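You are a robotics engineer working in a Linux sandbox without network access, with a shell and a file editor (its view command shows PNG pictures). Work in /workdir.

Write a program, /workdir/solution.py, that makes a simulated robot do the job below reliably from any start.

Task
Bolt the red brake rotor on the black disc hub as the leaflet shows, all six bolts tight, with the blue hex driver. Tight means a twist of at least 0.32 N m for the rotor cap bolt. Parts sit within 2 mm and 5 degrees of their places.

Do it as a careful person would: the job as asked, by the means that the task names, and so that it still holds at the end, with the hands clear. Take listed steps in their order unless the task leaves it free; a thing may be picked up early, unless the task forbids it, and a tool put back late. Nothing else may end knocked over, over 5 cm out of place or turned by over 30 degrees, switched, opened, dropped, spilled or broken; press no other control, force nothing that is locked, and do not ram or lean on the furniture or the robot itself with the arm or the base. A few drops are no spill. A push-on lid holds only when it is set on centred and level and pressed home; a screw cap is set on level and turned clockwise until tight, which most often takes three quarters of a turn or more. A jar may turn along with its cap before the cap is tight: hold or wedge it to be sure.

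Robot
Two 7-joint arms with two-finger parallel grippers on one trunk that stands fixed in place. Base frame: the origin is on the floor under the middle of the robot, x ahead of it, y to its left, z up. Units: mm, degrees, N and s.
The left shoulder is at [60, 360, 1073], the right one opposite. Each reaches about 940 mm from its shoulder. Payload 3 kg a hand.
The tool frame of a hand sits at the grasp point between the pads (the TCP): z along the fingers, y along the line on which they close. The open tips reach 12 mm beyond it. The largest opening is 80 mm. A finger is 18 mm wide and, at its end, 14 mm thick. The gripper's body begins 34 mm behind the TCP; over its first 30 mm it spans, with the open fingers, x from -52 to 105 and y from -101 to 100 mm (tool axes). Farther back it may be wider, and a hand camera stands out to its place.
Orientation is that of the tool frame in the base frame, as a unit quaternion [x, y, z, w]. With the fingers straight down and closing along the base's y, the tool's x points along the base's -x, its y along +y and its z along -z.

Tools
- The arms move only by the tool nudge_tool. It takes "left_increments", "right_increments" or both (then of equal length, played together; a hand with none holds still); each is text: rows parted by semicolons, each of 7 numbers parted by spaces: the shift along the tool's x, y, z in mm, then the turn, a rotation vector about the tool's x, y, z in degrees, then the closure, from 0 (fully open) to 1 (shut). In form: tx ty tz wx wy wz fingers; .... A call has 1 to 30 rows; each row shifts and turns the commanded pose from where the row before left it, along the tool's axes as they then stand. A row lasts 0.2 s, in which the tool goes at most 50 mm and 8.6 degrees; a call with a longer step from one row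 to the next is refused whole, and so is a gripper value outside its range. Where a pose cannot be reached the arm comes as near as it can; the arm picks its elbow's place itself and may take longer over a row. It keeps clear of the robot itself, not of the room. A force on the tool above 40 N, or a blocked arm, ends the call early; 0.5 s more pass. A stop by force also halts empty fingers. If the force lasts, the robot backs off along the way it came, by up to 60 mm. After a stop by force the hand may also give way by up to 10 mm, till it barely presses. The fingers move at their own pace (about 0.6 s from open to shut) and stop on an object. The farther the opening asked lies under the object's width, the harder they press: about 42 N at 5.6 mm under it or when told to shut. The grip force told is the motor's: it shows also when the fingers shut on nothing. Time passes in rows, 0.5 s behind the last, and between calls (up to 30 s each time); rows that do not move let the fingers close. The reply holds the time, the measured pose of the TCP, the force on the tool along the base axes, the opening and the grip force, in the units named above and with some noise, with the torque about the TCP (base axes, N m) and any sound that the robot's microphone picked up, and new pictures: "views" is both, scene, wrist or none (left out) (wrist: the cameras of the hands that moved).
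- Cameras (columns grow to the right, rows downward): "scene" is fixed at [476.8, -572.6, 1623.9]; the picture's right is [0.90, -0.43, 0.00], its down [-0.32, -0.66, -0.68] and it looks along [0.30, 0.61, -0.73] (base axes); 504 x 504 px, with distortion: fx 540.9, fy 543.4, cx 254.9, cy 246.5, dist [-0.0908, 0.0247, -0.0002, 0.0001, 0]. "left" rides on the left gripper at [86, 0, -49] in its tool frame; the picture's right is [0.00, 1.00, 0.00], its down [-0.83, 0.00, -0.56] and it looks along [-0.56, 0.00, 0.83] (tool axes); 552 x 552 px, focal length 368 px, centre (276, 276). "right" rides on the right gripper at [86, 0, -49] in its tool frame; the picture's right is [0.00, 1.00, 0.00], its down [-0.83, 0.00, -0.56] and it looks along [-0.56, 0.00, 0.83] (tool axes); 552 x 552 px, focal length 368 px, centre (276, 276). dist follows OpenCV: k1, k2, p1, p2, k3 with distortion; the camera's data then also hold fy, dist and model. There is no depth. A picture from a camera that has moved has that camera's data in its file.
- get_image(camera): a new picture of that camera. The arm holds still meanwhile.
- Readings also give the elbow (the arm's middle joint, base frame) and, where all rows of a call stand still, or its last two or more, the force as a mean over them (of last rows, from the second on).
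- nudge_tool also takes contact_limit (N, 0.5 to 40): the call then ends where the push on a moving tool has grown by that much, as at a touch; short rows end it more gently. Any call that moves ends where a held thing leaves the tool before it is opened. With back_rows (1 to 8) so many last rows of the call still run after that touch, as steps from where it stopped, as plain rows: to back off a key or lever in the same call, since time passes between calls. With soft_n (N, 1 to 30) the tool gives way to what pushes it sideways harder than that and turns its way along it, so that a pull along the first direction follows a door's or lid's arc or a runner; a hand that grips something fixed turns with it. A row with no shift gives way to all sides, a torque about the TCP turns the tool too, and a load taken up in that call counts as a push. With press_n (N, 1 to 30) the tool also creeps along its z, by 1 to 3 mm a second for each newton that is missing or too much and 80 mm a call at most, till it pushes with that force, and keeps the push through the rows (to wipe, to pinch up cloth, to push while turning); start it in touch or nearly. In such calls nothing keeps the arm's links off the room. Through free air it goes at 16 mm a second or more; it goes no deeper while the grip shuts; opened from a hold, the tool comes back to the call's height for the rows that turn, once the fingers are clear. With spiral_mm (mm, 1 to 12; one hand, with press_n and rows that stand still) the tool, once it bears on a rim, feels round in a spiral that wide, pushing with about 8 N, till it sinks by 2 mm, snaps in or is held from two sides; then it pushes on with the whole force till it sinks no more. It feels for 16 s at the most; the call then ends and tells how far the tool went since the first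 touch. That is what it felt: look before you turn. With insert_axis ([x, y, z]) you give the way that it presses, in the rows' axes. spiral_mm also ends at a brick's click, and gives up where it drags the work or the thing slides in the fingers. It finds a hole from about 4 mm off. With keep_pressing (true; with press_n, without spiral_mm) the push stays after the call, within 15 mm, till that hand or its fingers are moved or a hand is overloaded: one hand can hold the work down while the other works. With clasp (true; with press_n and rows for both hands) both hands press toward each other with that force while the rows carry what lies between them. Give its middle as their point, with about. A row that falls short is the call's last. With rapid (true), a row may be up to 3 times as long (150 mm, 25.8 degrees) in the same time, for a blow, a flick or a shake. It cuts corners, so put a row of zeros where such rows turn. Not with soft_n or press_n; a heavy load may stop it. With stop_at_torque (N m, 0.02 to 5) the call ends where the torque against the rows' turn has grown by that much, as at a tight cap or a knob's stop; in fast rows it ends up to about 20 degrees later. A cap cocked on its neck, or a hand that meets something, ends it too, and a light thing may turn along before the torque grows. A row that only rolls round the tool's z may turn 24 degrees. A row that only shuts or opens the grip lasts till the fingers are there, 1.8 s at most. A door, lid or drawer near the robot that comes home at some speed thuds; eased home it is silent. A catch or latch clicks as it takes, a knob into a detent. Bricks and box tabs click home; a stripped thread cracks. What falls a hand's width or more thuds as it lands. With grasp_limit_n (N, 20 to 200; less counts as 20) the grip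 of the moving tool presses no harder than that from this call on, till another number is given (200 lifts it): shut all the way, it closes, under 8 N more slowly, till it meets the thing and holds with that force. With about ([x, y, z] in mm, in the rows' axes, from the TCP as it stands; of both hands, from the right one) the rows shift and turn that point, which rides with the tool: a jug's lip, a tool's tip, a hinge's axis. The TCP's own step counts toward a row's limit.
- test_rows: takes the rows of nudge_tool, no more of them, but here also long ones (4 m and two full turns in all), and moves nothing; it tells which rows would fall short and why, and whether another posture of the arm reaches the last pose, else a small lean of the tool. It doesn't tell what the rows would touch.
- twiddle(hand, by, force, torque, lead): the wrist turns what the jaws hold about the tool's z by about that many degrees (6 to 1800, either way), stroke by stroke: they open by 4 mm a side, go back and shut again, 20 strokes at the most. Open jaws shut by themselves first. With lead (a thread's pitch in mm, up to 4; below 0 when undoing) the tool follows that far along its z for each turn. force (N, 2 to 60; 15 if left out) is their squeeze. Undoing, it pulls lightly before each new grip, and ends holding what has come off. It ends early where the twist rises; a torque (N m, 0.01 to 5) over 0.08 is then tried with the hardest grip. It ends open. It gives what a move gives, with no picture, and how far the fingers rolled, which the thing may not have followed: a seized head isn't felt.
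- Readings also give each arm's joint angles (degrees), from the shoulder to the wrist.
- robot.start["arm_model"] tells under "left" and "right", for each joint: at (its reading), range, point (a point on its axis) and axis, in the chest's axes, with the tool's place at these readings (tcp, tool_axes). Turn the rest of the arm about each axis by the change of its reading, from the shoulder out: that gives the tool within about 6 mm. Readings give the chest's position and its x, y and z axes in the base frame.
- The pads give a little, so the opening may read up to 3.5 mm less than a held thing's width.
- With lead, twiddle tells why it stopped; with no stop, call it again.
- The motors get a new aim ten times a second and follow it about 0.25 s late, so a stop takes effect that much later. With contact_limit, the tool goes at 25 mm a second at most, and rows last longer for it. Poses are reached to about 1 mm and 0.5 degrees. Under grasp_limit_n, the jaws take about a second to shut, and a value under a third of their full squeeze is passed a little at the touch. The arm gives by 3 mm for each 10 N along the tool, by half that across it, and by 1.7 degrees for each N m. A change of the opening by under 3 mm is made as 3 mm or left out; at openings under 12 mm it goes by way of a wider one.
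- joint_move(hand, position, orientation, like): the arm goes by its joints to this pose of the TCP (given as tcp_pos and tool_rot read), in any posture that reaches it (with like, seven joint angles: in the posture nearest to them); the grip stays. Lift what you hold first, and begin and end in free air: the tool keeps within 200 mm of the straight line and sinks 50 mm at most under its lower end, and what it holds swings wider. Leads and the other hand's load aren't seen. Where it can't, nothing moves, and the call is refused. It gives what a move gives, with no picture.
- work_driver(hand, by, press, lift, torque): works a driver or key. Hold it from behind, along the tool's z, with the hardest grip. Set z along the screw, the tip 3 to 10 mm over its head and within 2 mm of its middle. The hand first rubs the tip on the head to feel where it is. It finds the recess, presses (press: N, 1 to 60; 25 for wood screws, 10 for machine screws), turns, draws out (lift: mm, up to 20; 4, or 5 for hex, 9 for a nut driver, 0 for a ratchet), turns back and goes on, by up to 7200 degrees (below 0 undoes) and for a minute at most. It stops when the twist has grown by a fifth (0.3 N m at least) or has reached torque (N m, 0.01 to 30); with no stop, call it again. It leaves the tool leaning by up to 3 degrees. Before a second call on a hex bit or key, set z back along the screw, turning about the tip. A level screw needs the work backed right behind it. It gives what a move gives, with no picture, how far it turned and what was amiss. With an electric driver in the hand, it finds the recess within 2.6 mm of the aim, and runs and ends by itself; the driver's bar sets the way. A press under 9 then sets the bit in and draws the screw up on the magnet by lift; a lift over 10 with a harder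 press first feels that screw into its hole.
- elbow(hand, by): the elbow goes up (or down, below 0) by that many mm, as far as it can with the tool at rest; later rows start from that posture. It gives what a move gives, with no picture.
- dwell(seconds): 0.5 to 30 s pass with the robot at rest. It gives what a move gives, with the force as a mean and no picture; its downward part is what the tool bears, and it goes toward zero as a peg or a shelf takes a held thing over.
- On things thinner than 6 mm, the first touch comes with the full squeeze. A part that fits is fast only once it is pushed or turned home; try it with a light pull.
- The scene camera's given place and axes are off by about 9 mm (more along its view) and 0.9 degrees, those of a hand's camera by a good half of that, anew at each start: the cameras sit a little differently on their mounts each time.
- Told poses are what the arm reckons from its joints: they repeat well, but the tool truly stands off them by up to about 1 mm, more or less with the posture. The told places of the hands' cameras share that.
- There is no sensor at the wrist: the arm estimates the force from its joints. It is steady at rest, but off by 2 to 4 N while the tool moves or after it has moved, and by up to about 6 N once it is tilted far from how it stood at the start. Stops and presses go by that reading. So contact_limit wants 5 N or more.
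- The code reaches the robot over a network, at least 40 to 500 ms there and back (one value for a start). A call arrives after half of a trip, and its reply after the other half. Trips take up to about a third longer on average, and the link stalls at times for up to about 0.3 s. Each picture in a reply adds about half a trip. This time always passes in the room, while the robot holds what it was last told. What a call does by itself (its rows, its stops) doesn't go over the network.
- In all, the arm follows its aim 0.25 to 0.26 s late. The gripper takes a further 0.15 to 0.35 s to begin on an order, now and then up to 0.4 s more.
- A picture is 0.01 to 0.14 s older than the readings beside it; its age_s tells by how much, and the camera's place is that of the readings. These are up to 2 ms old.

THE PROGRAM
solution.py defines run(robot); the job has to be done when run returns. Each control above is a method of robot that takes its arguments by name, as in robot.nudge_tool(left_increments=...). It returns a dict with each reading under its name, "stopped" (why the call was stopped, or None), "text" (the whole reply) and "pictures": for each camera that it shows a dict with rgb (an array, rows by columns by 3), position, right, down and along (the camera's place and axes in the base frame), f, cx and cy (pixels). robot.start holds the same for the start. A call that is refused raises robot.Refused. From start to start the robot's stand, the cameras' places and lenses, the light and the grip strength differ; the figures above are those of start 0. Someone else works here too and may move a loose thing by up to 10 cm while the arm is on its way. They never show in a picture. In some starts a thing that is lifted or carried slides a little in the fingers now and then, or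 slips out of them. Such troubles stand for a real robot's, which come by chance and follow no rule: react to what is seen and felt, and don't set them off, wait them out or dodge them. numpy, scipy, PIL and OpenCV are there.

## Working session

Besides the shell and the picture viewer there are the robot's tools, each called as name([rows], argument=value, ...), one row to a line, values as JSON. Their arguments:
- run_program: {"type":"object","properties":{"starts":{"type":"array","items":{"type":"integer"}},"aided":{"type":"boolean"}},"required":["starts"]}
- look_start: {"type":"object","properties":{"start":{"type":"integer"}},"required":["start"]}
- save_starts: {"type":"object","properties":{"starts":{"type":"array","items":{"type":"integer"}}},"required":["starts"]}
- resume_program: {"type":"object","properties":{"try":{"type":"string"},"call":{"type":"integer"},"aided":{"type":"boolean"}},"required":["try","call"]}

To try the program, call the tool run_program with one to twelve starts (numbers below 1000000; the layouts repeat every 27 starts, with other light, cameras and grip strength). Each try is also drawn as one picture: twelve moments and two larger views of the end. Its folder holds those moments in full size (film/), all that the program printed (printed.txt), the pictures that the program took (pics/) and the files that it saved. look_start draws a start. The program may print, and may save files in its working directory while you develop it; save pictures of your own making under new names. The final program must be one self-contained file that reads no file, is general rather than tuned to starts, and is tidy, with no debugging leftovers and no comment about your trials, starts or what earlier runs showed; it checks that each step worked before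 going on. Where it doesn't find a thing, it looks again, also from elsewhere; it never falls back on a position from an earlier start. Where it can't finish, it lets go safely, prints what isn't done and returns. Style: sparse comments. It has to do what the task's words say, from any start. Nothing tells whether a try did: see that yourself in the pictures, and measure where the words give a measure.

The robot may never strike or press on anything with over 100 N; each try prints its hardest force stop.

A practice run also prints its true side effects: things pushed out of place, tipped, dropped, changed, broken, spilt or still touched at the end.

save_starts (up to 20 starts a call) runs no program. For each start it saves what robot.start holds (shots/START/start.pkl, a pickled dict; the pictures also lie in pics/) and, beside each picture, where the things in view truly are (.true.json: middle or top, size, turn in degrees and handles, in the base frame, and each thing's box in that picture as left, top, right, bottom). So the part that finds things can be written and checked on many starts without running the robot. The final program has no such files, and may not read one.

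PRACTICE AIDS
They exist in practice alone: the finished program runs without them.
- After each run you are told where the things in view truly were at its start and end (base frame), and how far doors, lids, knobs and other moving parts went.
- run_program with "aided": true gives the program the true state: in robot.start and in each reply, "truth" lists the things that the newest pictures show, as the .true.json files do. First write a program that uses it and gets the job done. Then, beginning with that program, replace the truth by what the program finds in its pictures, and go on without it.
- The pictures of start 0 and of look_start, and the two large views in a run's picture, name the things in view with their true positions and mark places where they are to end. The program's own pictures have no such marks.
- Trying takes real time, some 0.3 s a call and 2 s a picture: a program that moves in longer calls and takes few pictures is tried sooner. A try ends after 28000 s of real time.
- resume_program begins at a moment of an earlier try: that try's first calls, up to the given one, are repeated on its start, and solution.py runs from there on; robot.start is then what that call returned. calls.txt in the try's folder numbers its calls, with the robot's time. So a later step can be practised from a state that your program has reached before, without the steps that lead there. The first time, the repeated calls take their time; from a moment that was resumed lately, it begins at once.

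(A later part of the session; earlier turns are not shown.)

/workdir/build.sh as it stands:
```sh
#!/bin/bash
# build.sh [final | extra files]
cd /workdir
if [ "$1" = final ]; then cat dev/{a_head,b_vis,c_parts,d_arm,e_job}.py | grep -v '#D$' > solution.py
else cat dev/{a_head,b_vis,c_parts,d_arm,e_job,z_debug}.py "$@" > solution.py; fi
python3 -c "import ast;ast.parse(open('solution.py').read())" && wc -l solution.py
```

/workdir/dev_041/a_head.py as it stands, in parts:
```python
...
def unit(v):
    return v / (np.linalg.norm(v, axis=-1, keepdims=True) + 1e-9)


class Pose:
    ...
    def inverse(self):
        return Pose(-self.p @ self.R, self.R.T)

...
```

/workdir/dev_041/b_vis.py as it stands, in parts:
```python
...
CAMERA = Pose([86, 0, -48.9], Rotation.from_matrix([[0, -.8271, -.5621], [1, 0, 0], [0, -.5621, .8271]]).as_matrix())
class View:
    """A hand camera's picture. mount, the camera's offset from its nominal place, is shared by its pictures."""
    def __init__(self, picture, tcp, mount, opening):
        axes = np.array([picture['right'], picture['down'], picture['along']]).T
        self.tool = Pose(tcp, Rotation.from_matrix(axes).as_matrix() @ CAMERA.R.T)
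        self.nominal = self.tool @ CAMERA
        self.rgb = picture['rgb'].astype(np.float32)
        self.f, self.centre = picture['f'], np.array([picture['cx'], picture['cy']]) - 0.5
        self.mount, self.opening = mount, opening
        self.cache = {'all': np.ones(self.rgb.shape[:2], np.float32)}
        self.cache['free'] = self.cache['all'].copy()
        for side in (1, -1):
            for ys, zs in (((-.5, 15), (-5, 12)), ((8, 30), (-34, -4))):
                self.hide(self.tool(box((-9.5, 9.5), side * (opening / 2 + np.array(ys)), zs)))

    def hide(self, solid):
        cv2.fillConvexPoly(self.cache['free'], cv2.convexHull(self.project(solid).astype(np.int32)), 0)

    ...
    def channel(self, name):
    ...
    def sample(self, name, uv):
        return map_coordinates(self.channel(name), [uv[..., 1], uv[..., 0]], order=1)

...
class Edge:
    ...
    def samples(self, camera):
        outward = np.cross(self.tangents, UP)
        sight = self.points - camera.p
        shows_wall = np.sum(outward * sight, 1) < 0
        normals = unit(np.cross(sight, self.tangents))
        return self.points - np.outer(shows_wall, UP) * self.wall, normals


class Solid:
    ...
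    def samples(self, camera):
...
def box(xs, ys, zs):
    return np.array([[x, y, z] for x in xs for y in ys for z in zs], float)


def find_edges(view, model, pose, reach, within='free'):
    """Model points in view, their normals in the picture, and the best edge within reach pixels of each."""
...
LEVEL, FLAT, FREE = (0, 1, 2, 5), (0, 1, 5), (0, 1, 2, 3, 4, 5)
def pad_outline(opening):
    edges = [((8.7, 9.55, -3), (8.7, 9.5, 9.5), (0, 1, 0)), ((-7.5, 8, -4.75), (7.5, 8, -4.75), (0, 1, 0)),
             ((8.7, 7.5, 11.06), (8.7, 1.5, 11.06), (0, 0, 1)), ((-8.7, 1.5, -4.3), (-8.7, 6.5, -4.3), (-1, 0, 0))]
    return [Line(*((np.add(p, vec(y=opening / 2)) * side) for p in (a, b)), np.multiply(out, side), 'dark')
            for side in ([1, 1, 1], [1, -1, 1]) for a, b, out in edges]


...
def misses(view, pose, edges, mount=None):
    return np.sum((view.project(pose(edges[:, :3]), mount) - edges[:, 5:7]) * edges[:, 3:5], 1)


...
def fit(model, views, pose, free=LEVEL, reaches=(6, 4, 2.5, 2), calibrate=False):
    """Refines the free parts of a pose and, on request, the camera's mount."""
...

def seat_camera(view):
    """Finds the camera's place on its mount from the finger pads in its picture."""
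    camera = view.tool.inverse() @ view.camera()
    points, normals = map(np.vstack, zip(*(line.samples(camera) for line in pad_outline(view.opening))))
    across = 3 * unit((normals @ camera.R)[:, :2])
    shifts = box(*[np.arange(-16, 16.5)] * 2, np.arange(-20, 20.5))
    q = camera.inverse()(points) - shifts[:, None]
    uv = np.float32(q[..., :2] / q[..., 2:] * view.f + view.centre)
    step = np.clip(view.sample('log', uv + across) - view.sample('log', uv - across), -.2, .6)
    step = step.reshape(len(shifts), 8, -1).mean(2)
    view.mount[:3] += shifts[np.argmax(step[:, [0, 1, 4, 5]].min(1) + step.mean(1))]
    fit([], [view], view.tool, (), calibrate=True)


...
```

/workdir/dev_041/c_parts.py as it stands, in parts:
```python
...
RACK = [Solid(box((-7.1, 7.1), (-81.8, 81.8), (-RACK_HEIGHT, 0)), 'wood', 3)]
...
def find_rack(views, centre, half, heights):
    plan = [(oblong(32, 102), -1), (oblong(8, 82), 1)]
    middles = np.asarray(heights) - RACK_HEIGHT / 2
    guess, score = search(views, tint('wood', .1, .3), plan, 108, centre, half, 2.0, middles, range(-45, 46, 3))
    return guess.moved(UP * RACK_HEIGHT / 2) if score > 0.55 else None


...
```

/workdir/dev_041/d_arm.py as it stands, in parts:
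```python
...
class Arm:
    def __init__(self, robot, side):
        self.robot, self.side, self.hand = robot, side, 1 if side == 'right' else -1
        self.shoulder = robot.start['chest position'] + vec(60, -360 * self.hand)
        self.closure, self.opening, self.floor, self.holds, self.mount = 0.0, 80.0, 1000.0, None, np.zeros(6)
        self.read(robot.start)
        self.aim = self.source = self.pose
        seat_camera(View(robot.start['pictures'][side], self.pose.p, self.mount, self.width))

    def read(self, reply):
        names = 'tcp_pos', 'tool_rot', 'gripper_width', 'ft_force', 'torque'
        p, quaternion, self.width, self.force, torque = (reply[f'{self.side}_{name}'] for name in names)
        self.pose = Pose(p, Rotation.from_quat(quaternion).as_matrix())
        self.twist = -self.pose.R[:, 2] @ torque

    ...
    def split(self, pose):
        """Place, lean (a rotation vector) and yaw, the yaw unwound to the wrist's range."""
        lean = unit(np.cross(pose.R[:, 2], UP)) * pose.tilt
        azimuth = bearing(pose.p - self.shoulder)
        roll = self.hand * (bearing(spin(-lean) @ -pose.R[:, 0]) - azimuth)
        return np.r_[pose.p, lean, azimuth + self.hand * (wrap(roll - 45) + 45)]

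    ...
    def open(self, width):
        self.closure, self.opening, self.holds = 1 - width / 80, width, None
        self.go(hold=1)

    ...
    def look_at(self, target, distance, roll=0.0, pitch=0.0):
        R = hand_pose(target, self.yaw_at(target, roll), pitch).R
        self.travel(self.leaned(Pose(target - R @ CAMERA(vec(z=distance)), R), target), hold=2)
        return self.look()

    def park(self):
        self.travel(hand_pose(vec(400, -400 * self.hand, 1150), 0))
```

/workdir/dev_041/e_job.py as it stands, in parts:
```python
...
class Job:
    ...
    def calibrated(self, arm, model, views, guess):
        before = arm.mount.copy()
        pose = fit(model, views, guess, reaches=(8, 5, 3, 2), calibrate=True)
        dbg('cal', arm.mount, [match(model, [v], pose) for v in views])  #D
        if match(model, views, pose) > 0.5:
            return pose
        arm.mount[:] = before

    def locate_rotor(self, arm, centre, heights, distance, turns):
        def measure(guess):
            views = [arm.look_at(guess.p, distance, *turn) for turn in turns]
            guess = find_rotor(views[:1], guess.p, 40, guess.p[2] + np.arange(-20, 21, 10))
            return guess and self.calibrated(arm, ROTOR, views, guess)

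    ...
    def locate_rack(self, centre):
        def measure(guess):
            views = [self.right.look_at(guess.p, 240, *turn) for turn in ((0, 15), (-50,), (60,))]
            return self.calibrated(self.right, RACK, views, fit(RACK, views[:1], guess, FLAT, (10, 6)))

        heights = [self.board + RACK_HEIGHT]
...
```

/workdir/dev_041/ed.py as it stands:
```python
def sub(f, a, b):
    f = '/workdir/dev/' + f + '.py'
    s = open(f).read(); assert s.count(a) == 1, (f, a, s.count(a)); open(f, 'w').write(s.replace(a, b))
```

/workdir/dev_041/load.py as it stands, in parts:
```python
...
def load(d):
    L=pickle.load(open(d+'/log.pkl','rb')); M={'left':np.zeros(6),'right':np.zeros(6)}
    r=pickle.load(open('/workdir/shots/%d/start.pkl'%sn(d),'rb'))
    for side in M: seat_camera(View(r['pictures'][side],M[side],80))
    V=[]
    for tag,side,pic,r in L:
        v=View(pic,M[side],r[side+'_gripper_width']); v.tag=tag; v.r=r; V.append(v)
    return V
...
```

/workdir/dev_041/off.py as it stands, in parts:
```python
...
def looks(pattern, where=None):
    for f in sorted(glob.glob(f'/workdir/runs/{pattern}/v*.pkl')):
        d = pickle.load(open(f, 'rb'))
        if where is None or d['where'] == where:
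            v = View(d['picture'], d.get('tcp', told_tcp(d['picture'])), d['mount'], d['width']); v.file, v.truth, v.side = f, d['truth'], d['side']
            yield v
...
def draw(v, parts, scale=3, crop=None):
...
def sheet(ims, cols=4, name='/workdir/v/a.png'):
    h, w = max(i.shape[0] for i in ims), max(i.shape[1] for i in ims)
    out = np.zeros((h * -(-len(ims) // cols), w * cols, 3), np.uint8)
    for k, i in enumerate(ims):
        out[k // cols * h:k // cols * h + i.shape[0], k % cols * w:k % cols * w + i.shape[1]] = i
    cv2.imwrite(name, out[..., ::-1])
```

save_starts(starts=[170,171,172,173,174,175,176,177,178,179,180,181,182,183,184,185,186,187,188,189])

```text
shots/170: start.pkl, pics/000_scene.true.json, pics/000_right.true.json, pics/000_left.true.json
shots/171: start.pkl, pics/000_scene.true.json, pics/000_right.true.json, pics/000_left.true.json
shots/172: start.pkl, pics/000_scene.true.json, pics/000_right.true.json, pics/000_left.true.json
shots/173: start.pkl, pics/000_scene.true.json, pics/000_right.true.json, pics/000_left.true.json
shots/174: start.pkl, pics/000_scene.true.json, pics/000_right.true.json, pics/000_left.true.json
shots/175: start.pkl, pics/000_scene.true.json, pics/000_right.true.json, pics/000_left.true.json
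shots/176: start.pkl, pics/000_scene.true.json, pics/000_right.true.json, pics/000_left.true.json
shots/177: start.pkl, pics/000_scene.true.json, pics/000_right.true.json, pics/000_left.true.json
shots/178: start.pkl, pics/000_scene.true.json, pics/000_right.true.json, pics/000_left.true.json
shots/179: start.pkl, pics/000_scene.true.json, pics/000_right.true.json, pics/000_left.true.json
shots/180: start.pkl, pics/000_scene.true.json, pics/000_right.true.json, pics/000_left.true.json
shots/181: start.pkl, pics/000_scene.true.json, pics/000_right.true.json, pics/000_left.true.json
shots/182: start.pkl, pics/000_scene.true.json, pics/000_right.true.json, pics/000_left.true.json
shots/183: start.pkl, pics/000_scene.true.json, pics/000_right.true.json, pics/000_left.true.json
shots/184: start.pkl, pics/000_scene.true.json, pics/000_right.true.json, pics/000_left.true.json
shots/185: start.pkl, pics/000_scene.true.json, pics/000_right.true.json, pics/000_left.true.json
shots/186: start.pkl, pics/000_scene.true.json, pics/000_right.true.json, pics/000_left.true.json
shots/187: start.pkl, pics/000_scene.true.json, pics/000_right.true.json, pics/000_left.true.json
shots/188: start.pkl, pics/000_scene.true.json, pics/000_right.true.json, pics/000_left.true.json
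shots/189: start.pkl, pics/000_scene.true.json, pics/000_right.true.json, pics/000_left.true.json
```

```bash
cd /workdir && cat > dev/t48.py <<'E'
exec(open('/workdir/dev/off.py').read())
ims=[]; rows=[]
def padmatch(v):
    out=[]
    for half in (slice(0,4), slice(4,8)):
        e = find_edges(v, pad_outline(v.opening)[half], v.tool, 2, 'all')
        out.append(np.sum((abs(misses(v, v.tool, e)) < 1) & (e[:, 7] > 0.25)) / 40)
    return out
for f in sorted(glob.glob('shots/*/start.pkl'), key=lambda f:int(f.split('/')[1])):
    s = pickle.load(open(f,'rb'))
    for side in ('left','right'):
        m = np.zeros(6)
        v = View(s['pictures'][side], s[side+'_tcp_pos'], m, s[side+'_gripper_width'])
        seat_camera(v)
        pm = padmatch(v)
        rows.append(np.r_[m[:3], pm])
        if min(pm) < 0.6:
            print(f, side, m, pm)
            v.cache['free'] = v.cache['all']
            ims.append(draw(v, [(pad_outline(v.opening), v.tool)], 1)[370:530])
rows=np.array(rows); print(len(rows), rows.mean(0), rows.std(0), rows.min(0), rows.max(0)); print(np.percentile(rows[:,3:].min(1), [5,10,25,50]))
sheet(ims, 3)
E
python3 dev/t48.py
```

```text
shots/0/start.pkl left [ 1.47  0.7  -0.29 -0.   -0.   -0.  ] [np.float64(0.25), np.float64(0.75)]
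shots/0/start.pkl right [-1.03  1.33 -0.84 -0.    0.    0.  ] [np.float64(0.975), np.float64(0.35)]
shots/1/start.pkl left [ 2.77 -2.6  -2.8  -0.   -0.   -0.  ] [np.float64(0.4), np.float64(0.9)]
shots/2/start.pkl left [-0.61 -0.4  -7.48  0.    0.    0.  ] [np.float64(0.35), np.float64(0.825)]
shots/2/start.pkl right [ 0.52 -4.34 -9.22  0.    0.    0.  ] [np.float64(0.875), np.float64(0.55)]
shots/3/start.pkl left [ 2.45 -0.78  6.35 -0.    0.    0.  ] [np.float64(0.225), np.float64(0.975)]
shots/3/start.pkl right [-5.67  0.95  4.99 -0.    0.    0.  ] [np.float64(0.25), np.float64(0.925)]
shots/4/start.pkl left [-3.17 -2.42 -1.94 -0.   -0.    0.  ] [np.float64(0.25), np.float64(0.75)]
shots/4/start.pkl right [-1.01 -1.08  8.91  0.    0.    0.  ] [np.float64(0.9), np.float64(0.5)]
shots/6/start.pkl left [ 0.56  2.19  8.07 -0.    0.    0.  ] [np.float64(0.45), np.float64(0.875)]
shots/7/start.pkl left [-1.97 -0.43  5.79  0.    0.   -0.  ] [np.float64(0.25), np.float64(1.0)]
shots/8/start.pkl left [-7.01 -1.59 -7.92 -0.   -0.   -0.  ] [np.float64(0.525), np.float64(0.7)]
shots/8/start.pkl right [ -1.1    1.64 -11.65  -0.    -0.    -0.  ] [np.float64(1.0), np.float64(0.375)]
shots/10/start.pkl left [ 2.3  -6.14  1.6   0.   -0.   -0.  ] [np.float64(0.75), np.float64(0.225)]
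shots/12/start.pkl left [ 4.86  2.68  6.72 -0.   -0.   -0.  ] [np.float64(0.275), np.float64(0.95)]
shots/12/start.pkl right [ 4.05 -7.43 10.37  0.   -0.    0.  ] [np.float64(0.6), np.float64(0.175)]
shots/14/start.pkl left [ 1.36 -1.18  1.23  0.   -0.   -0.  ] [np.float64(0.275), np.float64(0.975)]
shots/15/start.pkl right [ 4.93  2.77  3.92 -0.   -0.   -0.  ] [np.float64(0.55), np.float64(0.975)]
shots/16/start.pkl left [-0.81 -5.62 -2.94  0.    0.    0.  ] [np.float64(0.325), np.float64(1.0)]
shots/16/start.pkl right [-6.89 -4.42 10.17  0.   -0.   -0.  ] [np.float64(0.775), np.float64(0.25)]
shots/19/start.pkl left [ 0.42 -0.28 -5.66 -0.   -0.   -0.  ] [np.float64(0.5), np.float64(0.5)]
shots/20/start.pkl left [-0.23 -0.23 -2.46 -0.    0.    0.  ] [np.float64(0.325), np.float64(0.8)]
shots/20/start.pkl right [-2.73 -3.05  0.05  0.   -0.   -0.  ] [np.float64(0.55), np.float64(0.75)]
shots/22/start.pkl left [ 1.44  1.4  -2.17 -0.    0.    0.  ] [np.float64(0.5), np.float64(0.825)]
shots/22/start.pkl right [ 4.1  -1.16 -1.79  0.   -0.   -0.  ] [np.float64(0.275), np.float64(0.975)]
shots/23/start.pkl right [-5.89 -1.83 -0.7   0.    0.    0.  ] [np.float64(0.25), np.float64(0.75)]
shots/24/start.pkl left [ 0.26 -1.1   3.82 -0.    0.    0.  ] [np.float64(0.5), np.float64(0.85)]
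shots/25/start.pkl left [-3.52 -1.2  -3.46 -0.   -0.    0.  ] [np.float64(0.75), np.float64(0.25)]
shots/25/start.pkl right [ -1.63  -0.53 -11.18  -0.     0.     0.  ] [np.float64(1.0), np.float64(0.5)]
shots/120/start.pkl left [ 2.25 -5.96 -5.53  0.   -0.   -0.  ] [np.float64(0.55), np.float64(0.9)]
shots/120/start.pkl right [-4.41  1.55 -4.97 -0.    0.    0.  ] [np.float64(1.0), np.float64(0.25)]
shots/121/start.pkl left [ 1.36 -0.44  4.55  0.    0.   -0.  ] [np.float64(1.0), np.float64(0.275)]
shots/121/start.pkl right [  0.16   1.78 -10.77  -0.    -0.    -0.  ] [np.float64(1.0), np.float64(0.5)]
shots/122/start.pkl right [-1.21 -2.24 -8.29 -0.    0.    0.  ] [np.float64(1.0), np.float64(0.25)]
shots/123/start.pkl left [-2.57  1.88  4.12 -0.   -0.   -0.  ] [np.float64(0.375), np.float64(0.875)]
shots/124/start.pkl left [ 0.89 -4.6  12.54  0.   -0.   -0.  ] [np.float64(0.725), np.float64(0.475)]
shots/124/start.pkl right [ 1.81 -1.04  0.98 -0.    0.    0.  ] [np.float64(1.0), np.float64(0.25)]
shots/125/start.pkl right [-3.83 -4.77  8.01  0.   -0.    0.  ] [np.float64(0.95), np.float64(0.3)]
shots/127/start.pkl left [-1.13 -2.12 -7.51 -0.   -0.   -0.  ] [np.float64(0.275), np.float64(0.825)]
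shots/128/start.pkl left [ 2.57  3.09 -0.86 -0.   -0.   -0.  ] [np.float64(0.5), np.float64(0.775)]
shots/129/start.pkl left [-0.64 -1.29 -1.01  0.   -0.   -0.  ] [np.float64(0.975), np.float64(0.325)]
shots/130/start.pkl left [ -0.06  -0.68 -10.85   0.     0.     0.  ] [np.float64(0.575), np.float64(0.5)]
shots/130/start.pkl right [-4.69 -5.57  5.8   0.   -0.   -0.  ] [np.float64(0.95), np.float64(0.25)]
shots/131/start.pkl left [ 1.54 -3.53  0.11 -0.   -0.   -0.  ] [np.float64(0.325), np.float64(1.0)]
shots/131/start.pkl right [-2.59 -0.48 -0.47 -0.    0.    0.  ] [np.float64(1.0), np.float64(0.25)]
shots/140/start.pkl left [-4.46 -3.15 -7.04 -0.   -0.   -0.  ] [np.float64(0.5), np.float64(0.825)]
shots/142/start.pkl left [-5.01 -7.83 -6.64 -0.    0.    0.  ] [np.float64(0.75), np.float64(0.475)]
shots/142/start.pkl right [-1.04 -4.   -3.91  0.   -0.   -0.  ] [np.float64(0.95), np.float64(0.225)]
shots/144/start.pkl right [ 2.94 -2.43 -4.49  0.    0.   -0.  ] [np.float64(1.0), np.float64(0.5)]
shots/145/start.pkl left [-1.78 -2.57 -1.29  0.   -0.   -0.  ] [np.float64(0.45), np.float64(0.95)]
shots/145/start.pkl right [ 2.76 -1.    9.2   0.    0.    0.  ] [np.float64(0.275), np.float64(0.9)]
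shots/147/start.pkl left [ 0.85 -3.29 -2.17 -0.    0.    0.  ] [np.float64(0.4), np.float64(0.725)]
shots/147/start.pkl right [-0.61  0.08 -1.58 -0.   -0.   -0.  ] [np.float64(0.275), np.float64(1.0)]
shots/150/start.pkl left [-4.15  0.39 -0.37 -0.   -0.   -0.  ] [np.float64(0.275), np.float64(0.925)]
shots/150/start.pkl right [-7.52 -4.96 -6.8   0.   -0.   -0.  ] [np.float64(0.45), np.float64(0.5)]
shots/151/start.pkl left [-0.23 -0.18 -4.16 -0.   -0.   -0.  ] [np.float64(0.25), np.float64(0.975)]
shots/152/start.pkl left [-1.13 -0.38 -4.32 -0.    0.    0.  ] [np.float64(0.75), np.float64(0.25)]
shots/152/start.pkl right [ 1.09  2.26 -0.45 -0.   -0.    0.  ] [np.float64(0.5), np.float64(0.7)]
shots/154/start.pkl right [-3.84 -0.71  0.95 -0.   -0.   -0.  ] [np.float64(0.95), np.float64(0.475)]
shots/155/start.pkl left [ 1.26 -6.07  0.33 -0.   -0.   -0.  ] [np.float64(0.7), np.float64(0.25)]
shots/155/start.pkl right [ 4.44  0.93  1.81  0.   -0.    0.  ] [np.float64(1.0), np.float64(0.25)]
shots/156/start.pkl right [ 1.14  1.79  1.5  -0.    0.    0.  ] [np.float64(0.825), np.float64(0.3)]
shots/157/start.pkl right [-0.6   0.56 -1.89  0.    0.    0.  ] [np.float64(0.975), np.float64(0.35)]
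shots/158/start.pkl left [ 4.02 -2.19 -6.46 -0.    0.    0.  ] [np.float64(0.525), np.float64(0.675)]
shots/158/start.pkl right [-1.45 -4.58 -0.12 -0.    0.    0.  ] [np.float64(1.0), np.float64(0.25)]
shots/160/start.pkl right [ 3.21 -1.18 -5.16 -0.    0.    0.  ] [np.float64(0.975), np.float64(0.3)]
shots/161/start.pkl right [2.89 4.45 2.01 0.   0.   0.  ] [np.float64(0.275), np.float64(1.0)]
shots/162/start.pkl left [-2.76  0.29 11.38  0.   -0.   -0.  ] [np.float64(0.25), np.float64(0.925)]
shots/163/start.pkl right [-3.45  2.49  0.67 -0.    0.    0.  ] [np.float64(1.0), np.float64(0.55)]
shots/164/start.pkl right [-0.52 -2.32 -8.36  0.    0.    0.  ] [np.float64(0.8), np.float64(0.35)]
shots/168/start.pkl left [-3.84  3.07  1.36  0.   -0.   -0.  ] [np.float64(0.675), np.float64(0.375)]
shots/170/start.pkl left [-2.84 -2.37  3.02  0.    0.   -0.  ] [np.float64(1.0), np.float64(0.5)]
shots/170/start.pkl right [ -7.33   0.81 -10.2   -0.    -0.     0.  ] [np.float64(0.25), np.float64(0.6)]
shots/171/start.pkl left [ 2.97 -4.74  9.46 -0.   -0.   -0.  ] [np.float64(1.0), np.float64(0.55)]
shots/171/start.pkl right [ 0.14  0.8   5.66 -0.    0.    0.  ] [np.float64(0.95), np.float64(0.25)]
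shots/173/start.pkl left [-0.64  0.49 -8.03 -0.   -0.   -0.  ] [np.float64(0.675), np.float64(0.5)]
shots/174/start.pkl left [-3.24 -0.55  7.72 -0.    0.    0.  ] [np.float64(1.0), np.float64(0.25)]
shots/174/start.pkl right [ 3.21 -6.16  8.32  0.    0.    0.  ] [np.float64(0.225), np.float64(0.5)]
shots/175/start.pkl left [ 1.73 -3.18 -8.3  -0.   -0.   -0.  ] [np.float64(0.25), np.float64(0.9)]
shots/176/start.pkl left [-1.43 -0.09  0.96 -0.    0.   -0.  ] [np.float64(1.0), np.float64(0.25)]
shots/176/start.pkl right [-0.96 -2.05  9.11 -0.   -0.   -0.  ] [np.float64(0.575), np.float64(0.875)]
shots/177/start.pkl right [-1.9  -2.85  8.81 -0.    0.    0.  ] [np.float64(0.55), np.float64(0.75)]
shots/179/start.pkl left [ 6.71 -4.52 -7.85  0.    0.    0.  ] [np.float64(0.475), np.float64(0.775)]
shots/179/start.pkl right [ 0.66 -5.17 10.65 -0.    0.    0.  ] [np.float64(0.25), np.float64(0.875)]
shots/180/start.pkl left [-1.1  -1.11  2.73  0.   -0.   -0.  ] [np.float64(0.25), np.float64(0.9)]
shots/180/start.pkl right [-2.24  2.02  5.54 -0.   -0.   -0.  ] [np.float64(1.0), np.float64(0.25)]
shots/181/start.pkl right [-0.14 -1.61  6.24  0.    0.    0.  ] [np.float64(0.975), np.float64(0.375)]
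shots/184/start.pkl left [-2.74 -6.26 -0.3   0.    0.    0.  ] [np.float64(0.25), np.float64(0.975)]
shots/184/start.pkl right [ 2.61 -7.62  6.56  0.    0.    0.  ] [np.float64(0.25), np.float64(0.95)]
shots/185/start.pkl right [-1.88  3.89 -0.66 -0.    0.    0.  ] [np.float64(0.45), np.float64(0.925)]
shots/186/start.pkl left [ 4.03 -4.76 -7.18  0.    0.    0.  ] [np.float64(0.475), np.float64(0.775)]
shots/187/start.pkl left [-2.43 -4.    2.17 -0.   -0.   -0.  ] [np.float64(0.275), np.float64(0.85)]
shots/187/start.pkl right [-1.77 -8.01  5.98 -0.    0.    0.  ] [np.float64(0.275), np.float64(1.0)]
shots/188/start.pkl right [-1.01 -3.91 -5.19 -0.   -0.   -0.  ] [np.float64(0.25), np.float64(1.0)]
shots/189/start.pkl left [ 7.46 -2.5   4.11 -0.   -0.   -0.  ] [np.float64(0.575), np.float64(0.525)]
174 [-0.13 -0.85  0.42  0.7   0.71] [3.26 2.96 6.15 0.26 0.24] [ -8.35  -8.01 -11.65   0.23   0.17] [ 7.46  5.73 13.9   1.    1.  ]
[0.25 0.25 0.28 0.54]
```

View /workdir/v/a.png

```text
read_image /workdir/v/a.png failed: ret.returncode=1, ret.stderr=b'convert: the picture is 1656x5120 pixels; each side may be at most 4096\n'
```

```bash
cd /workdir && cat > dev/t49.py <<'E'
exec(open('/workdir/dev/off.py').read())
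def seat2(views, show=False):
    view = views[0]
    view.mount[:] = 0
    camera = CAMERA
    points, normals = map(np.vstack, zip(*(line.samples(camera) for line in pad_outline(view.opening))))
    across = 3 * unit((normals @ camera.R)[:, :2])
    shifts = box(*[np.arange(-16, 16.5)] * 2, np.arange(-20, 20.5))
    q = camera.inverse()(points) - shifts[:, None]
    uv = np.float32(q[..., :2] / q[..., 2:] * view.f + view.centre)
    image = np.mean([v.channel('log') for v in views], 0)
    S = lambda uv: map_coordinates(image, [uv[..., 1], uv[..., 0]], order=1)
    step = np.clip(S(uv + across) - S(uv - across), -.2, .6)
    step = step.reshape(len(shifts), 8, -1).mean(2)
    score = step[:, [0, 1, 4, 5]].min(1) + step.mean(1)
    k = np.argmax(score)
    far = np.linalg.norm(shifts - shifts[k], axis=1) > 5
    view.mount[:3] += shifts[k]
    fit([], views, view.tool, (), calibrate=True)
    return score[k], score[far].max()
import os
done=set()
for d in sorted(glob.glob('runs/0[34]*_start*'), reverse=True):
    n = d.split('start')[1]
    if n in done or not os.path.exists(d+'/v009.pkl'): continue
    vs = []
    for k, v in enumerate(looks(d[5:])):
        vs.append(v)
        if k > 9: break
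    if vs[0].side != 'left' or vs[0].opening < 79: continue
    done.add(n)
    for side in ('left', 'right'):
        own = [v for v in vs if v.side == side][:4]
        if len(own) < 4: continue
        m0 = own[0].mount.copy(); m = np.zeros(6)
        for v in own: v.mount = m
        s = seat2(own)
        print(d[5:], side, m[:3], 'diff', np.round(np.linalg.norm(m[:3]-m0[:3]),1), np.round(s,2), '<<<<' * int(s[0]-s[1] < 0.1 or np.linalg.norm(m[:3]-m0[:3])>1))
E
python3 dev/t49.py | awk '/<<</{print} {n++} END{print n}'
```

```text
042_start150 right [-11.57  -0.52   1.01] diff 9.9 [0.75 0.45] <<<<
035_start121 left [1.44 0.44 5.14] diff 1.1 [0.97 0.42] <<<<
032_start114 left [-0.9  -5.78 -7.79] diff 1.2 [0.98 0.34] <<<<
84
```

```bash
cd /workdir && cat dev/ed.py && cat > /tmp/e.py <<'E'
exec(open('/workdir/dev/ed.py').read())
sub('b_vis', '''def seat_camera(view):
    """Finds the camera's place on its mount from the finger pads in its picture."""
    camera = view.tool.inverse() @ view.camera()
    points, normals = map(np.vstack, zip(*(line.samples(camera) for line in pad_outline(view.opening))))
    across = 3 * unit((normals @ camera.R)[:, :2])
    shifts = box(*[np.arange(-16, 16.5)] * 2, np.arange(-20, 20.5))
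    q = camera.inverse()(points) - shifts[:, None]
    uv = np.float32(q[..., :2] / q[..., 2:] * view.f + view.centre)
    step = np.clip(view.sample('log', uv + across) - view.sample('log', uv - across), -.2, .6)
    step = step.reshape(len(shifts), 8, -1).mean(2)
    view.mount[:3] += shifts[np.argmax(step[:, [0, 1, 4, 5]].min(1) + step.mean(1))]
    fit([], [view], view.tool, (), calibrate=True)
''', '''def seat_camera(views):
    """Finds the camera's place on its mount from the finger pads, which stay put while the background changes."""
    view = views[0]
    points, normals = map(np.vstack, zip(*(line.samples(CAMERA) for line in pad_outline(view.opening))))
    across = 3 * unit((normals @ CAMERA.R)[:, :2])
    shifts = box(*[np.arange(-18, 18.5)] * 2, np.arange(-22, 22.5))
    q = CAMERA.inverse()(points) - shifts[:, None]
    uv = np.float32(q[..., :2] / q[..., 2:] * view.f + view.centre)
    step = np.mean([v.sample('log', uv + across) - v.sample('log', uv - across) for v in views], 0)
    step = np.clip(step, -.2, .6).reshape(len(shifts), 8, -1).mean(2)
    view.mount[:] = *shifts[np.argmax(step[:, [0, 1, 4, 5]].min(1) + step.mean(1))], 0, 0, 0
    fit([], views, view.tool, (), calibrate=True)
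    for v in views:
        v.hide_fingers()
''')
sub('b_vis', '''        self.cache['free'] = self.cache['all'].copy()
        for side in (1, -1):
            for ys, zs in (((-.5, 15), (-5, 12)), ((8, 30), (-34, -4))):
                self.hide(self.tool(box((-9.5, 9.5), side * (opening / 2 + np.array(ys)), zs)))
''', '''        self.hide_fingers()

    def hide_fingers(self):
        self.cache['free'] = self.cache['all'].copy()
        for side in (1, -1):
            for ys, zs in (((-.5, 15), (-5, 12)), ((8, 30), (-34, -4))):
                self.hide(self.tool(box((-9.5, 9.5), side * (self.opening / 2 + np.array(ys)), zs)))
''')
sub('d_arm', '''        seat_camera(View(robot.start['pictures'][side], self.pose.p, self.mount, self.width))
''', '')
sub('d_arm', '''    def park(self):''', '''    def look_round(self, target, distance, turns):
        views = [self.look_at(target, distance, *turn) for turn in turns]
        if not self.mount.any():
            seat_camera(views)
        return views

    def park(self):''')
sub('e_job', '''            views = [arm.look_at(guess.p, distance, *turn) for turn in turns]
            guess = find_rotor''', '''            views = arm.look_round(guess.p, distance, turns)
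            guess = find_rotor''')
sub('e_job', '''            views = [self.right.look_at(guess.p, 240, *turn) for turn in ((0, 15), (-50,), (60,))]
            return self.calibrated(self.right, RACK, views, fit(RACK, views[:1], guess, FLAT, (10, 6)))
''', '''            views = self.right.look_round(guess.p, 240, ((0, 15), (-50,), (60,)))
            guess = find_rack(views[:1], guess.p, 30, heights)
            return guess and self.calibrated(self.right, RACK, views, fit(RACK, views[:1], guess, FLAT, (10, 6)))
''')
E
python3 /tmp/e.py && ./build.sh
```

```text
def sub(f, a, b):
    f = '/workdir/dev/' + f + '.py'
    s = open(f).read(); assert s.count(a) == 1, (f, a, s.count(a)); open(f, 'w').write(s.replace(a, b))
1303 solution.py
```

run_program(starts=[150], aided=true)

```text
start 150: the program ran to its end; ended at 1287 s after 557 calls; force stops 0; side effects: none; picture: runs/045_start150/film.png
truly, at the start (base frame, mm): red brake rotor middle [810.0, 140.0, 838.0], turned -70.0 degrees; rotor cap bolt middle [740.0, -130.0, 825.0], turned -90.0 degrees; rotor cap bolt middle [740.0, -158.0, 825.0], turned -90.0 degrees; rotor cap bolt middle [740.0, -186.0, 825.0], turned -90.0 degrees; rotor cap bolt middle [740.0, -214.0, 825.0], turned -90.0 degrees; rotor cap bolt middle [740.0, -242.0, 825.0], turned -90.0 degrees; rotor cap bolt middle [740.0, -270.0, 825.0], turned -90.0 degrees; blue hex driver middle [850.0, -220.0, 871.0], turned -90.0 degrees; black disc hub middle [835.0, -30.0, 877.0], turned -90.0 degrees; rotor job board middle [790.0, -30.0, 824.0], turned -90.0 degrees; green star driver middle [780.0, 429.0, 806.0], turned -90.0 degrees
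truly, at the end (base frame, mm): red brake rotor middle [711.0, 4.0, 931.0], turned -93.0 degrees; rotor cap bolt middle [690.0, -4.0, 931.0], turned 1.0 degrees; rotor cap bolt middle [728.0, -9.0, 931.0], turned -64.0 degrees; rotor cap bolt middle [714.0, 26.0, 931.0], turned -126.0 degrees; rotor cap bolt middle [693.0, 18.0, 931.0], turned -83.0 degrees; rotor cap bolt middle [731.0, 13.0, 931.0], turned -70.0 degrees; rotor cap bolt middle [708.0, -17.0, 931.0], turned -13.0 degrees
Done: the rotor is on the hub and its six bolts are tight.
```

run_program(starts=[160,161,162,163,164,165,166,167,168,169,170,171], aided=true)

```text
start 160: the program ran to its end; ended at 1358 s after 625 calls; force stops 0; side effects: none; picture: runs/046_start160/film.png
truly, at the start (base frame, mm): red brake rotor middle [810.0, 140.0, 838.0], turned -70.0 degrees; rotor cap bolt middle [740.0, -130.0, 825.0], turned -90.0 degrees; rotor cap bolt middle [740.0, -158.0, 825.0], turned -90.0 degrees; rotor cap bolt middle [740.0, -186.0, 825.0], turned -90.0 degrees; rotor cap bolt middle [740.0, -214.0, 825.0], turned -90.0 degrees; rotor cap bolt middle [740.0, -242.0, 825.0], turned -90.0 degrees; rotor cap bolt middle [740.0, -270.0, 825.0], turned -90.0 degrees; blue hex driver middle [850.0, -220.0, 871.0], turned -90.0 degrees; rotor job board middle [790.0, -30.0, 824.0], turned -90.0 degrees
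truly, at the end (base frame, mm): red brake rotor middle [714.0, 7.0, 931.0], turned -91.0 degrees; rotor cap bolt middle [694.0, -3.0, 931.0], turned 6.0 degrees; rotor cap bolt middle [696.0, 19.0, 931.0], turned -81.0 degrees; rotor cap bolt middle [734.0, 16.0, 931.0], turned -65.0 degrees; rotor cap bolt middle [712.0, -15.0, 931.0], turned -12.0 degrees
tighten: row 3 steps farther than a row can; nothing moved
at call 545 1207.6
Done: the rotor is on the hub and its six bolts are tight.

start 161: the program ran to its end; ended at 1116 s after 548 calls; force stops 0; side effects: none; picture: runs/046_start161/film.png
truly, at the start (base frame, mm): red brake rotor middle [760.0, 190.0, 838.0], turned -70.0 degrees; rotor cap bolt middle [690.0, -80.0, 825.0], turned -90.0 degrees; rotor cap bolt middle [690.0, -108.0, 825.0], turned -90.0 degrees; rotor cap bolt middle [690.0, -136.0, 825.0], turned -90.0 degrees; rotor cap bolt middle [690.0, -164.0, 825.0], turned -90.0 degrees; rotor cap bolt middle [690.0, -192.0, 825.0], turned -90.0 degrees; rotor cap bolt middle [690.0, -220.0, 825.0], turned -90.0 degrees; blue hex driver middle [800.0, -170.0, 871.0], turned -90.0 degrees; black disc hub middle [785.0, 20.0, 877.0], turned -90.0 degrees; rotor job board middle [740.0, 20.0, 824.0], turned -90.0 degrees; green star driver middle [730.0, 479.0, 806.0], turned -90.0 degrees
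truly, at the end (base frame, mm): red brake rotor middle [662.0, 53.0, 931.0], turned -92.0 degrees; rotor cap bolt middle [642.0, 43.0, 931.0], turned -5.0 degrees; rotor cap bolt middle [644.0, 65.0, 931.0], turned -82.0 degrees; rotor cap bolt middle [682.0, 62.0, 931.0], turned -73.0 degrees; rotor cap bolt middle [660.0, 30.0, 931.0], turned -8.0 degrees
Done: the rotor is on the hub and its six bolts are tight.

start 162: the program ran to its end; ended at 1344 s after 534 calls; force stops 0; side effects: none; picture: runs/046_start162/film.png
truly, at the start (base frame, mm): red brake rotor middle [760.0, 240.0, 838.0], turned -70.0 degrees; rotor cap bolt middle [690.0, -30.0, 825.0], turned -90.0 degrees; rotor cap bolt middle [690.0, -58.0, 825.0], turned -90.0 degrees; rotor cap bolt middle [690.0, -86.0, 825.0], turned -90.0 degrees; rotor cap bolt middle [690.0, -114.0, 825.0], turned -90.0 degrees; rotor cap bolt middle [690.0, -142.0, 825.0], turned -90.0 degrees; rotor cap bolt middle [690.0, -170.0, 825.0], turned -90.0 degrees; blue hex driver middle [800.0, -120.0, 871.0], turned -90.0 degrees; rotor job board middle [740.0, 70.0, 824.0], turned -90.0 degrees; black disc hub middle [785.0, 70.0, 877.0], turned -90.0 degrees; green star driver middle [730.0, 529.0, 806.0], turned -90.0 degrees
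truly, at the end (base frame, mm): red brake rotor middle [657.0, 98.0, 931.0], turned -91.0 degrees; rotor cap bolt middle [637.0, 88.0, 931.0], turned 11.0 degrees; rotor cap bolt middle [675.0, 85.0, 931.0], turned -63.0 degrees; rotor cap bolt middle [658.0, 120.0, 931.0], turned -109.0 degrees; rotor cap bolt middle [638.0, 110.0, 931.0], turned -64.0 degrees; rotor cap bolt middle [676.0, 107.0, 931.0], turned -63.0 degrees; rotor cap bolt middle [655.0, 76.0, 931.0], turned -4.0 degrees
Done: the rotor is on the hub and its six bolts are tight.

start 163: the program ran to its end; ended at 925 s after 495 calls; force stops 0; side effects: none; picture: runs/046_start163/film.png
truly, at the start (base frame, mm): red brake rotor middle [660.0, 190.0, 838.0], turned -70.0 degrees; rotor cap bolt middle [590.0, -108.0, 825.0], turned -90.0 degrees; rotor cap bolt middle [590.0, -136.0, 825.0], turned -90.0 degrees; rotor cap bolt middle [590.0, -164.0, 825.0], turned -90.0 degrees; rotor cap bolt middle [590.0, -192.0, 825.0], turned -90.0 degrees; rotor cap bolt middle [590.0, -220.0, 825.0], turned -90.0 degrees; blue hex driver middle [700.0, -170.0, 871.0], turned -90.0 degrees; black disc hub middle [685.0, 20.0, 877.0], turned -90.0 degrees; rotor job board middle [640.0, 20.0, 824.0], turned -90.0 degrees; rotor leaflet middle [860.0, -230.0, 933.0], turned -90.0 degrees; green star driver middle [630.0, 479.0, 806.0], turned -90.0 degrees
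truly, at the end (base frame, mm): red brake rotor middle [687.0, 20.0, 931.0], turned -94.0 degrees; rotor cap bolt middle [590.0, -80.0, 825.0], turned -90.0 degrees; rotor cap bolt middle [705.0, 7.0, 936.0], turned -130.0 degrees; rotor cap bolt middle [689.0, 42.0, 936.0], turned -8.0 degrees; rotor cap bolt middle [669.0, 32.0, 931.0], turned -122.0 degrees; rotor cap bolt middle [707.0, 29.0, 931.0], turned -76.0 degrees; rotor cap bolt middle [685.0, -2.0, 931.0], turned 18.0 degrees; blue hex driver middle [701.0, -171.0, 871.0], turned -90.0 degrees
check_bolt: the bolt is not where it should be
at call 329 654.0
check_bolt: the bolt is not where it should be
at call 361 706.4
check_bolt: the bolt is not where it should be
at call 393 759.2
check_bolt: the bolt is not where it should be
at call 425 813.3
check_bolt: the bolt is not where it should be
at call 457 866.0
check_bolt: the bolt is not where it should be
at call 489 918.9
Not done: 4 of the 6 bolts are in and 3 are tight.

start 164: the program ran to its end; ended at 1189 s after 574 calls; force stops 0; side effects: none; picture: runs/046_start164/film.png
truly, at the start (base frame, mm): red brake rotor middle [710.0, 190.0, 838.0], turned -70.0 degrees; rotor cap bolt middle [640.0, -80.0, 825.0], turned -90.0 degrees; rotor cap bolt middle [640.0, -108.0, 825.0], turned -90.0 degrees; rotor cap bolt middle [640.0, -136.0, 825.0], turned -90.0 degrees; rotor cap bolt middle [640.0, -164.0, 825.0], turned -90.0 degrees; rotor cap bolt middle [640.0, -192.0, 825.0], turned -90.0 degrees; rotor cap bolt middle [640.0, -220.0, 825.0], turned -90.0 degrees; blue hex driver middle [750.0, -170.0, 871.0], turned -90.0 degrees; black disc hub middle [735.0, 20.0, 877.0], turned -90.0 degrees; rotor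 job board middle [690.0, 20.0, 824.0], turned -90.0 degrees; green star driver middle [680.0, 479.0, 806.0], turned -90.0 degrees
truly, at the end (base frame, mm): red brake rotor middle [697.0, 40.0, 931.0], turned -92.0 degrees; rotor cap bolt middle [698.0, 62.0, 931.0], turned 56.0 degrees; rotor cap bolt middle [679.0, 52.0, 931.0], turned -77.0 degrees; rotor cap bolt middle [717.0, 50.0, 931.0], turned -70.0 degrees; rotor cap bolt middle [696.0, 18.0, 931.0], turned -15.0 degrees
check_bolt: the bolt is not where it should be
at call 348 697.6
Done: the rotor is on the hub and its six bolts are tight.

start 165: the program ran to its end; ended at 1148 s after 524 calls; force stops 0; side effects: none; picture: runs/046_start165/film.png
truly, at the start (base frame, mm): red brake rotor middle [710.0, 140.0, 838.0], turned -70.0 degrees; rotor cap bolt middle [640.0, -130.0, 825.0], turned -90.0 degrees; rotor cap bolt middle [640.0, -158.0, 825.0], turned -90.0 degrees; rotor cap bolt middle [640.0, -186.0, 825.0], turned -90.0 degrees; rotor cap bolt middle [640.0, -214.0, 825.0], turned -90.0 degrees; rotor cap bolt middle [640.0, -242.0, 825.0], turned -90.0 degrees; rotor cap bolt middle [640.0, -270.0, 825.0], turned -90.0 degrees; blue hex driver middle [750.0, -220.0, 871.0], turned -90.0 degrees; green star driver middle [680.0, 429.0, 806.0], turned -90.0 degrees; black disc hub middle [735.0, -30.0, 877.0], turned -90.0 degrees; rotor job board middle [690.0, -30.0, 824.0], turned -90.0 degrees; rotor leaflet middle [910.0, -280.0, 933.0], turned -90.0 degrees
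truly, at the end (base frame, mm): red brake rotor middle [737.0, -29.0, 931.0], turned -90.0 degrees; rotor cap bolt middle [717.0, -39.0, 931.0], turned 85.0 degrees; rotor cap bolt middle [755.0, -41.0, 931.0], turned -121.0 degrees; rotor cap bolt middle [738.0, -7.0, 931.0], turned -6.0 degrees; rotor cap bolt middle [718.0, -17.0, 931.0], turned -62.0 degrees; rotor cap bolt middle [756.0, -19.0, 931.0], turned -60.0 degrees; rotor cap bolt middle [735.0, -51.0, 931.0], turned -1.0 degrees; green star driver middle [680.0, 429.0, 806.0], turned -90.0 degrees
Done: the rotor is on the hub and its six bolts are tight.

start 166: the program ran to its end; ended at 1094 s after 524 calls; force stops 0; side effects: none; picture: runs/046_start166/film.png
truly, at the start (base frame, mm): red brake rotor middle [810.0, 140.0, 838.0], turned -70.0 degrees; rotor cap bolt middle [740.0, -130.0, 825.0], turned -90.0 degrees; rotor cap bolt middle [740.0, -158.0, 825.0], turned -90.0 degrees; rotor cap bolt middle [740.0, -186.0, 825.0], turned -90.0 degrees; rotor cap bolt middle [740.0, -214.0, 825.0], turned -90.0 degrees; rotor cap bolt middle [740.0, -242.0, 825.0], turned -90.0 degrees; rotor cap bolt middle [740.0, -270.0, 825.0], turned -90.0 degrees; blue hex driver middle [850.0, -220.0, 871.0], turned -90.0 degrees
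truly, at the end (base frame, mm): red brake rotor middle [712.0, 3.0, 931.0], turned -91.0 degrees; rotor cap bolt middle [692.0, -7.0, 931.0], turned 6.0 degrees; rotor cap bolt middle [730.0, -9.0, 931.0], turned -56.0 degrees; rotor cap bolt middle [694.0, 15.0, 931.0], turned -81.0 degrees; rotor cap bolt middle [732.0, 13.0, 931.0], turned -71.0 degrees; rotor cap bolt middle [710.0, -19.0, 931.0], turned -10.0 degrees
Done: the rotor is on the hub and its six bolts are tight.

start 167: the program ran to its end; ended at 1291 s after 630 calls; force stops 0; side effects: none; picture: runs/046_start167/film.png
truly, at the start (base frame, mm): red brake rotor middle [760.0, 190.0, 838.0], turned -70.0 degrees; rotor cap bolt middle [690.0, -80.0, 825.0], turned -90.0 degrees; rotor cap bolt middle [690.0, -108.0, 825.0], turned -90.0 degrees; rotor cap bolt middle [690.0, -136.0, 825.0], turned -90.0 degrees; rotor cap bolt middle [690.0, -164.0, 825.0], turned -90.0 degrees; rotor cap bolt middle [690.0, -192.0, 825.0], turned -90.0 degrees; rotor cap bolt middle [690.0, -220.0, 825.0], turned -90.0 degrees; blue hex driver middle [800.0, -170.0, 871.0], turned -90.0 degrees; rotor leaflet middle [960.0, -230.0, 933.0], turned -90.0 degrees
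truly, at the end (base frame, mm): red brake rotor middle [661.0, 53.0, 931.0], turned -93.0 degrees; rotor cap bolt middle [641.0, 43.0, 931.0], turned -2.0 degrees; rotor cap bolt middle [643.0, 65.0, 931.0], turned -85.0 degrees; rotor cap bolt middle [681.0, 62.0, 931.0], turned -73.0 degrees; rotor cap bolt middle [659.0, 30.0, 931.0], turned -17.0 degrees
move_hub: the hub is not where it should be
at call 36 56.4
Done: the rotor is on the hub and its six bolts are tight.

start 168: the program ran to its end; ended at 1253 s after 538 calls; force stops 0; side effects: none; picture: runs/046_start168/film.png
truly, at the start (base frame, mm): red brake rotor middle [760.0, 240.0, 838.0], turned -70.0 degrees; rotor cap bolt middle [690.0, -30.0, 825.0], turned -90.0 degrees; rotor cap bolt middle [690.0, -58.0, 825.0], turned -90.0 degrees; rotor cap bolt middle [690.0, -86.0, 825.0], turned -90.0 degrees; rotor cap bolt middle [690.0, -114.0, 825.0], turned -90.0 degrees; rotor cap bolt middle [690.0, -142.0, 825.0], turned -90.0 degrees; rotor cap bolt middle [690.0, -170.0, 825.0], turned -90.0 degrees; blue hex driver middle [800.0, -120.0, 871.0], turned -90.0 degrees; black disc hub middle [785.0, 70.0, 877.0], turned -90.0 degrees; rotor job board middle [740.0, 70.0, 824.0], turned -90.0 degrees; green star driver middle [730.0, 529.0, 806.0], turned -90.0 degrees
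truly, at the end (base frame, mm): red brake rotor middle [655.0, 100.0, 931.0], turned -91.0 degrees; rotor cap bolt middle [636.0, 90.0, 931.0], turned 35.0 degrees; rotor cap bolt middle [637.0, 112.0, 931.0], turned -67.0 degrees; rotor cap bolt middle [675.0, 110.0, 931.0], turned -63.0 degrees; rotor cap bolt middle [654.0, 78.0, 931.0], turned -2.0 degrees
move_hub: the hub is not where it should be
at call 36 66.5
Done: the rotor is on the hub and its six bolts are tight.

start 169: the program ran to its end; ended at 451 s after 286 calls; force stops 0; side effects: none; picture: runs/046_start169/film.png
truly, at the start (base frame, mm): red brake rotor middle [660.0, 190.0, 838.0], turned -70.0 degrees; rotor cap bolt middle [590.0, -80.0, 825.0], turned -90.0 degrees; rotor cap bolt middle [590.0, -108.0, 825.0], turned -90.0 degrees; rotor cap bolt middle [590.0, -136.0, 825.0], turned -90.0 degrees; rotor cap bolt middle [590.0, -164.0, 825.0], turned -90.0 degrees; rotor cap bolt middle [590.0, -192.0, 825.0], turned -90.0 degrees; rotor cap bolt middle [590.0, -220.0, 825.0], turned -90.0 degrees; blue hex driver middle [700.0, -170.0, 871.0], turned -90.0 degrees; black disc hub middle [685.0, 20.0, 877.0], turned -90.0 degrees; rotor leaflet middle [860.0, -230.0, 933.0], turned -90.0 degrees; rotor job board middle [640.0, 20.0, 824.0], turned -90.0 degrees; green star driver middle [630.0, 479.0, 806.0], turned -90.0 degrees
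truly, at the end (base frame, mm): red brake rotor middle [685.0, 20.0, 931.0], turned -90.0 degrees; rotor cap bolt middle [590.0, -80.0, 825.0], turned -90.0 degrees; rotor cap bolt middle [590.0, -108.0, 825.0], turned -90.0 degrees; rotor cap bolt middle [590.0, -136.0, 825.0], turned -90.0 degrees; rotor cap bolt middle [626.0, -68.0, 815.0], turned -47.0 degrees; rotor cap bolt middle [705.0, 30.0, 936.0], turned -80.0 degrees; rotor cap bolt middle [684.0, -2.0, 936.0], turned -10.0 degrees; green star driver middle [630.0, 479.0, 806.0], turned -90.0 degrees; blue hex driver middle [700.0, -170.0, 871.0], turned -90.0 degrees
start_bolt: the bolt is not in the fingers
at call 120 196.2
check_bolt: the bolt is not where it should be
at call 152 246.1
check_bolt: the bolt is not where it should be
at call 184 295.8
check_bolt: the bolt is not where it should be
at call 216 345.4
check_bolt: the bolt is not where it should be
at call 248 395.1
check_bolt: the bolt is not where it should be
at call 280 444.9
Not done: 2 of the 6 bolts are in and 0 are tight.

start 170: the program ran to its end; ended at 1318 s after 524 calls; force stops 0; side effects: none; picture: runs/046_start170/film.png
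truly, at the start (base frame, mm): red brake rotor middle [710.0, 190.0, 838.0], turned -70.0 degrees; rotor cap bolt middle [640.0, -80.0, 825.0], turned -90.0 degrees; rotor cap bolt middle [640.0, -108.0, 825.0], turned -90.0 degrees; rotor cap bolt middle [640.0, -136.0, 825.0], turned -90.0 degrees; rotor cap bolt middle [640.0, -164.0, 825.0], turned -90.0 degrees; rotor cap bolt middle [640.0, -192.0, 825.0], turned -90.0 degrees; rotor cap bolt middle [640.0, -220.0, 825.0], turned -90.0 degrees; blue hex driver middle [750.0, -170.0, 871.0], turned -90.0 degrees; black disc hub middle [735.0, 20.0, 877.0], turned -90.0 degrees; green star driver middle [680.0, 479.0, 806.0], turned -90.0 degrees; rotor job board middle [690.0, 20.0, 824.0], turned -90.0 degrees
truly, at the end (base frame, mm): red brake rotor middle [700.0, 39.0, 931.0], turned -92.0 degrees; rotor cap bolt middle [702.0, 61.0, 931.0], turned 55.0 degrees; rotor cap bolt middle [682.0, 52.0, 931.0], turned -83.0 degrees; rotor cap bolt middle [720.0, 49.0, 931.0], turned -68.0 degrees; rotor cap bolt middle [698.0, 18.0, 931.0], turned -11.0 degrees
Done: the rotor is on the hub and its six bolts are tight.

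start 171: the program ran to its end; ended at 905 s after 480 calls; force stops 0; side effects: none; picture: runs/046_start171/film.png
truly, at the start (base frame, mm): red brake rotor middle [710.0, 140.0, 838.0], turned -70.0 degrees; rotor cap bolt middle [640.0, -130.0, 825.0], turned -90.0 degrees; rotor cap bolt middle [640.0, -158.0, 825.0], turned -90.0 degrees; rotor cap bolt middle [640.0, -186.0, 825.0], turned -90.0 degrees; rotor cap bolt middle [640.0, -214.0, 825.0], turned -90.0 degrees; rotor cap bolt middle [640.0, -242.0, 825.0], turned -90.0 degrees; rotor cap bolt middle [640.0, -270.0, 825.0], turned -90.0 degrees; blue hex driver middle [750.0, -220.0, 871.0], turned -90.0 degrees; green star driver middle [680.0, 429.0, 806.0], turned -90.0 degrees; black disc hub middle [735.0, -30.0, 877.0], turned -90.0 degrees; rotor job board middle [690.0, -30.0, 824.0], turned -90.0 degrees; rotor leaflet middle [910.0, -280.0, 933.0], turned -90.0 degrees
truly, at the end (base frame, mm): red brake rotor middle [737.0, -30.0, 931.0], turned -90.0 degrees; rotor cap bolt middle [640.0, -130.0, 825.0], turned -90.0 degrees; rotor cap bolt middle [755.0, -42.0, 936.0], turned -125.0 degrees; rotor cap bolt middle [738.0, -8.0, 936.0], turned -9.0 degrees; rotor cap bolt middle [718.0, -17.0, 931.0], turned -115.0 degrees; rotor cap bolt middle [756.0, -20.0, 931.0], turned -66.0 degrees; rotor cap bolt middle [735.0, -51.0, 931.0], turned -5.0 degrees; green star driver middle [680.0, 429.0, 806.0], turned -90.0 degrees
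check_bolt: the bolt is not where it should be
at call 314 631.4
check_bolt: the bolt is not where it should be
at call 346 685.1
check_bolt: the bolt is not where it should be
at call 378 738.5
check_bolt: the bolt is not where it should be
at call 410 791.3
check_bolt: the bolt is not where it should be
at call 442 844.3
check_bolt: the bolt is not where it should be
at call 474 897.4
Not done: 4 of the 6 bolts are in and 3 are tight.
```

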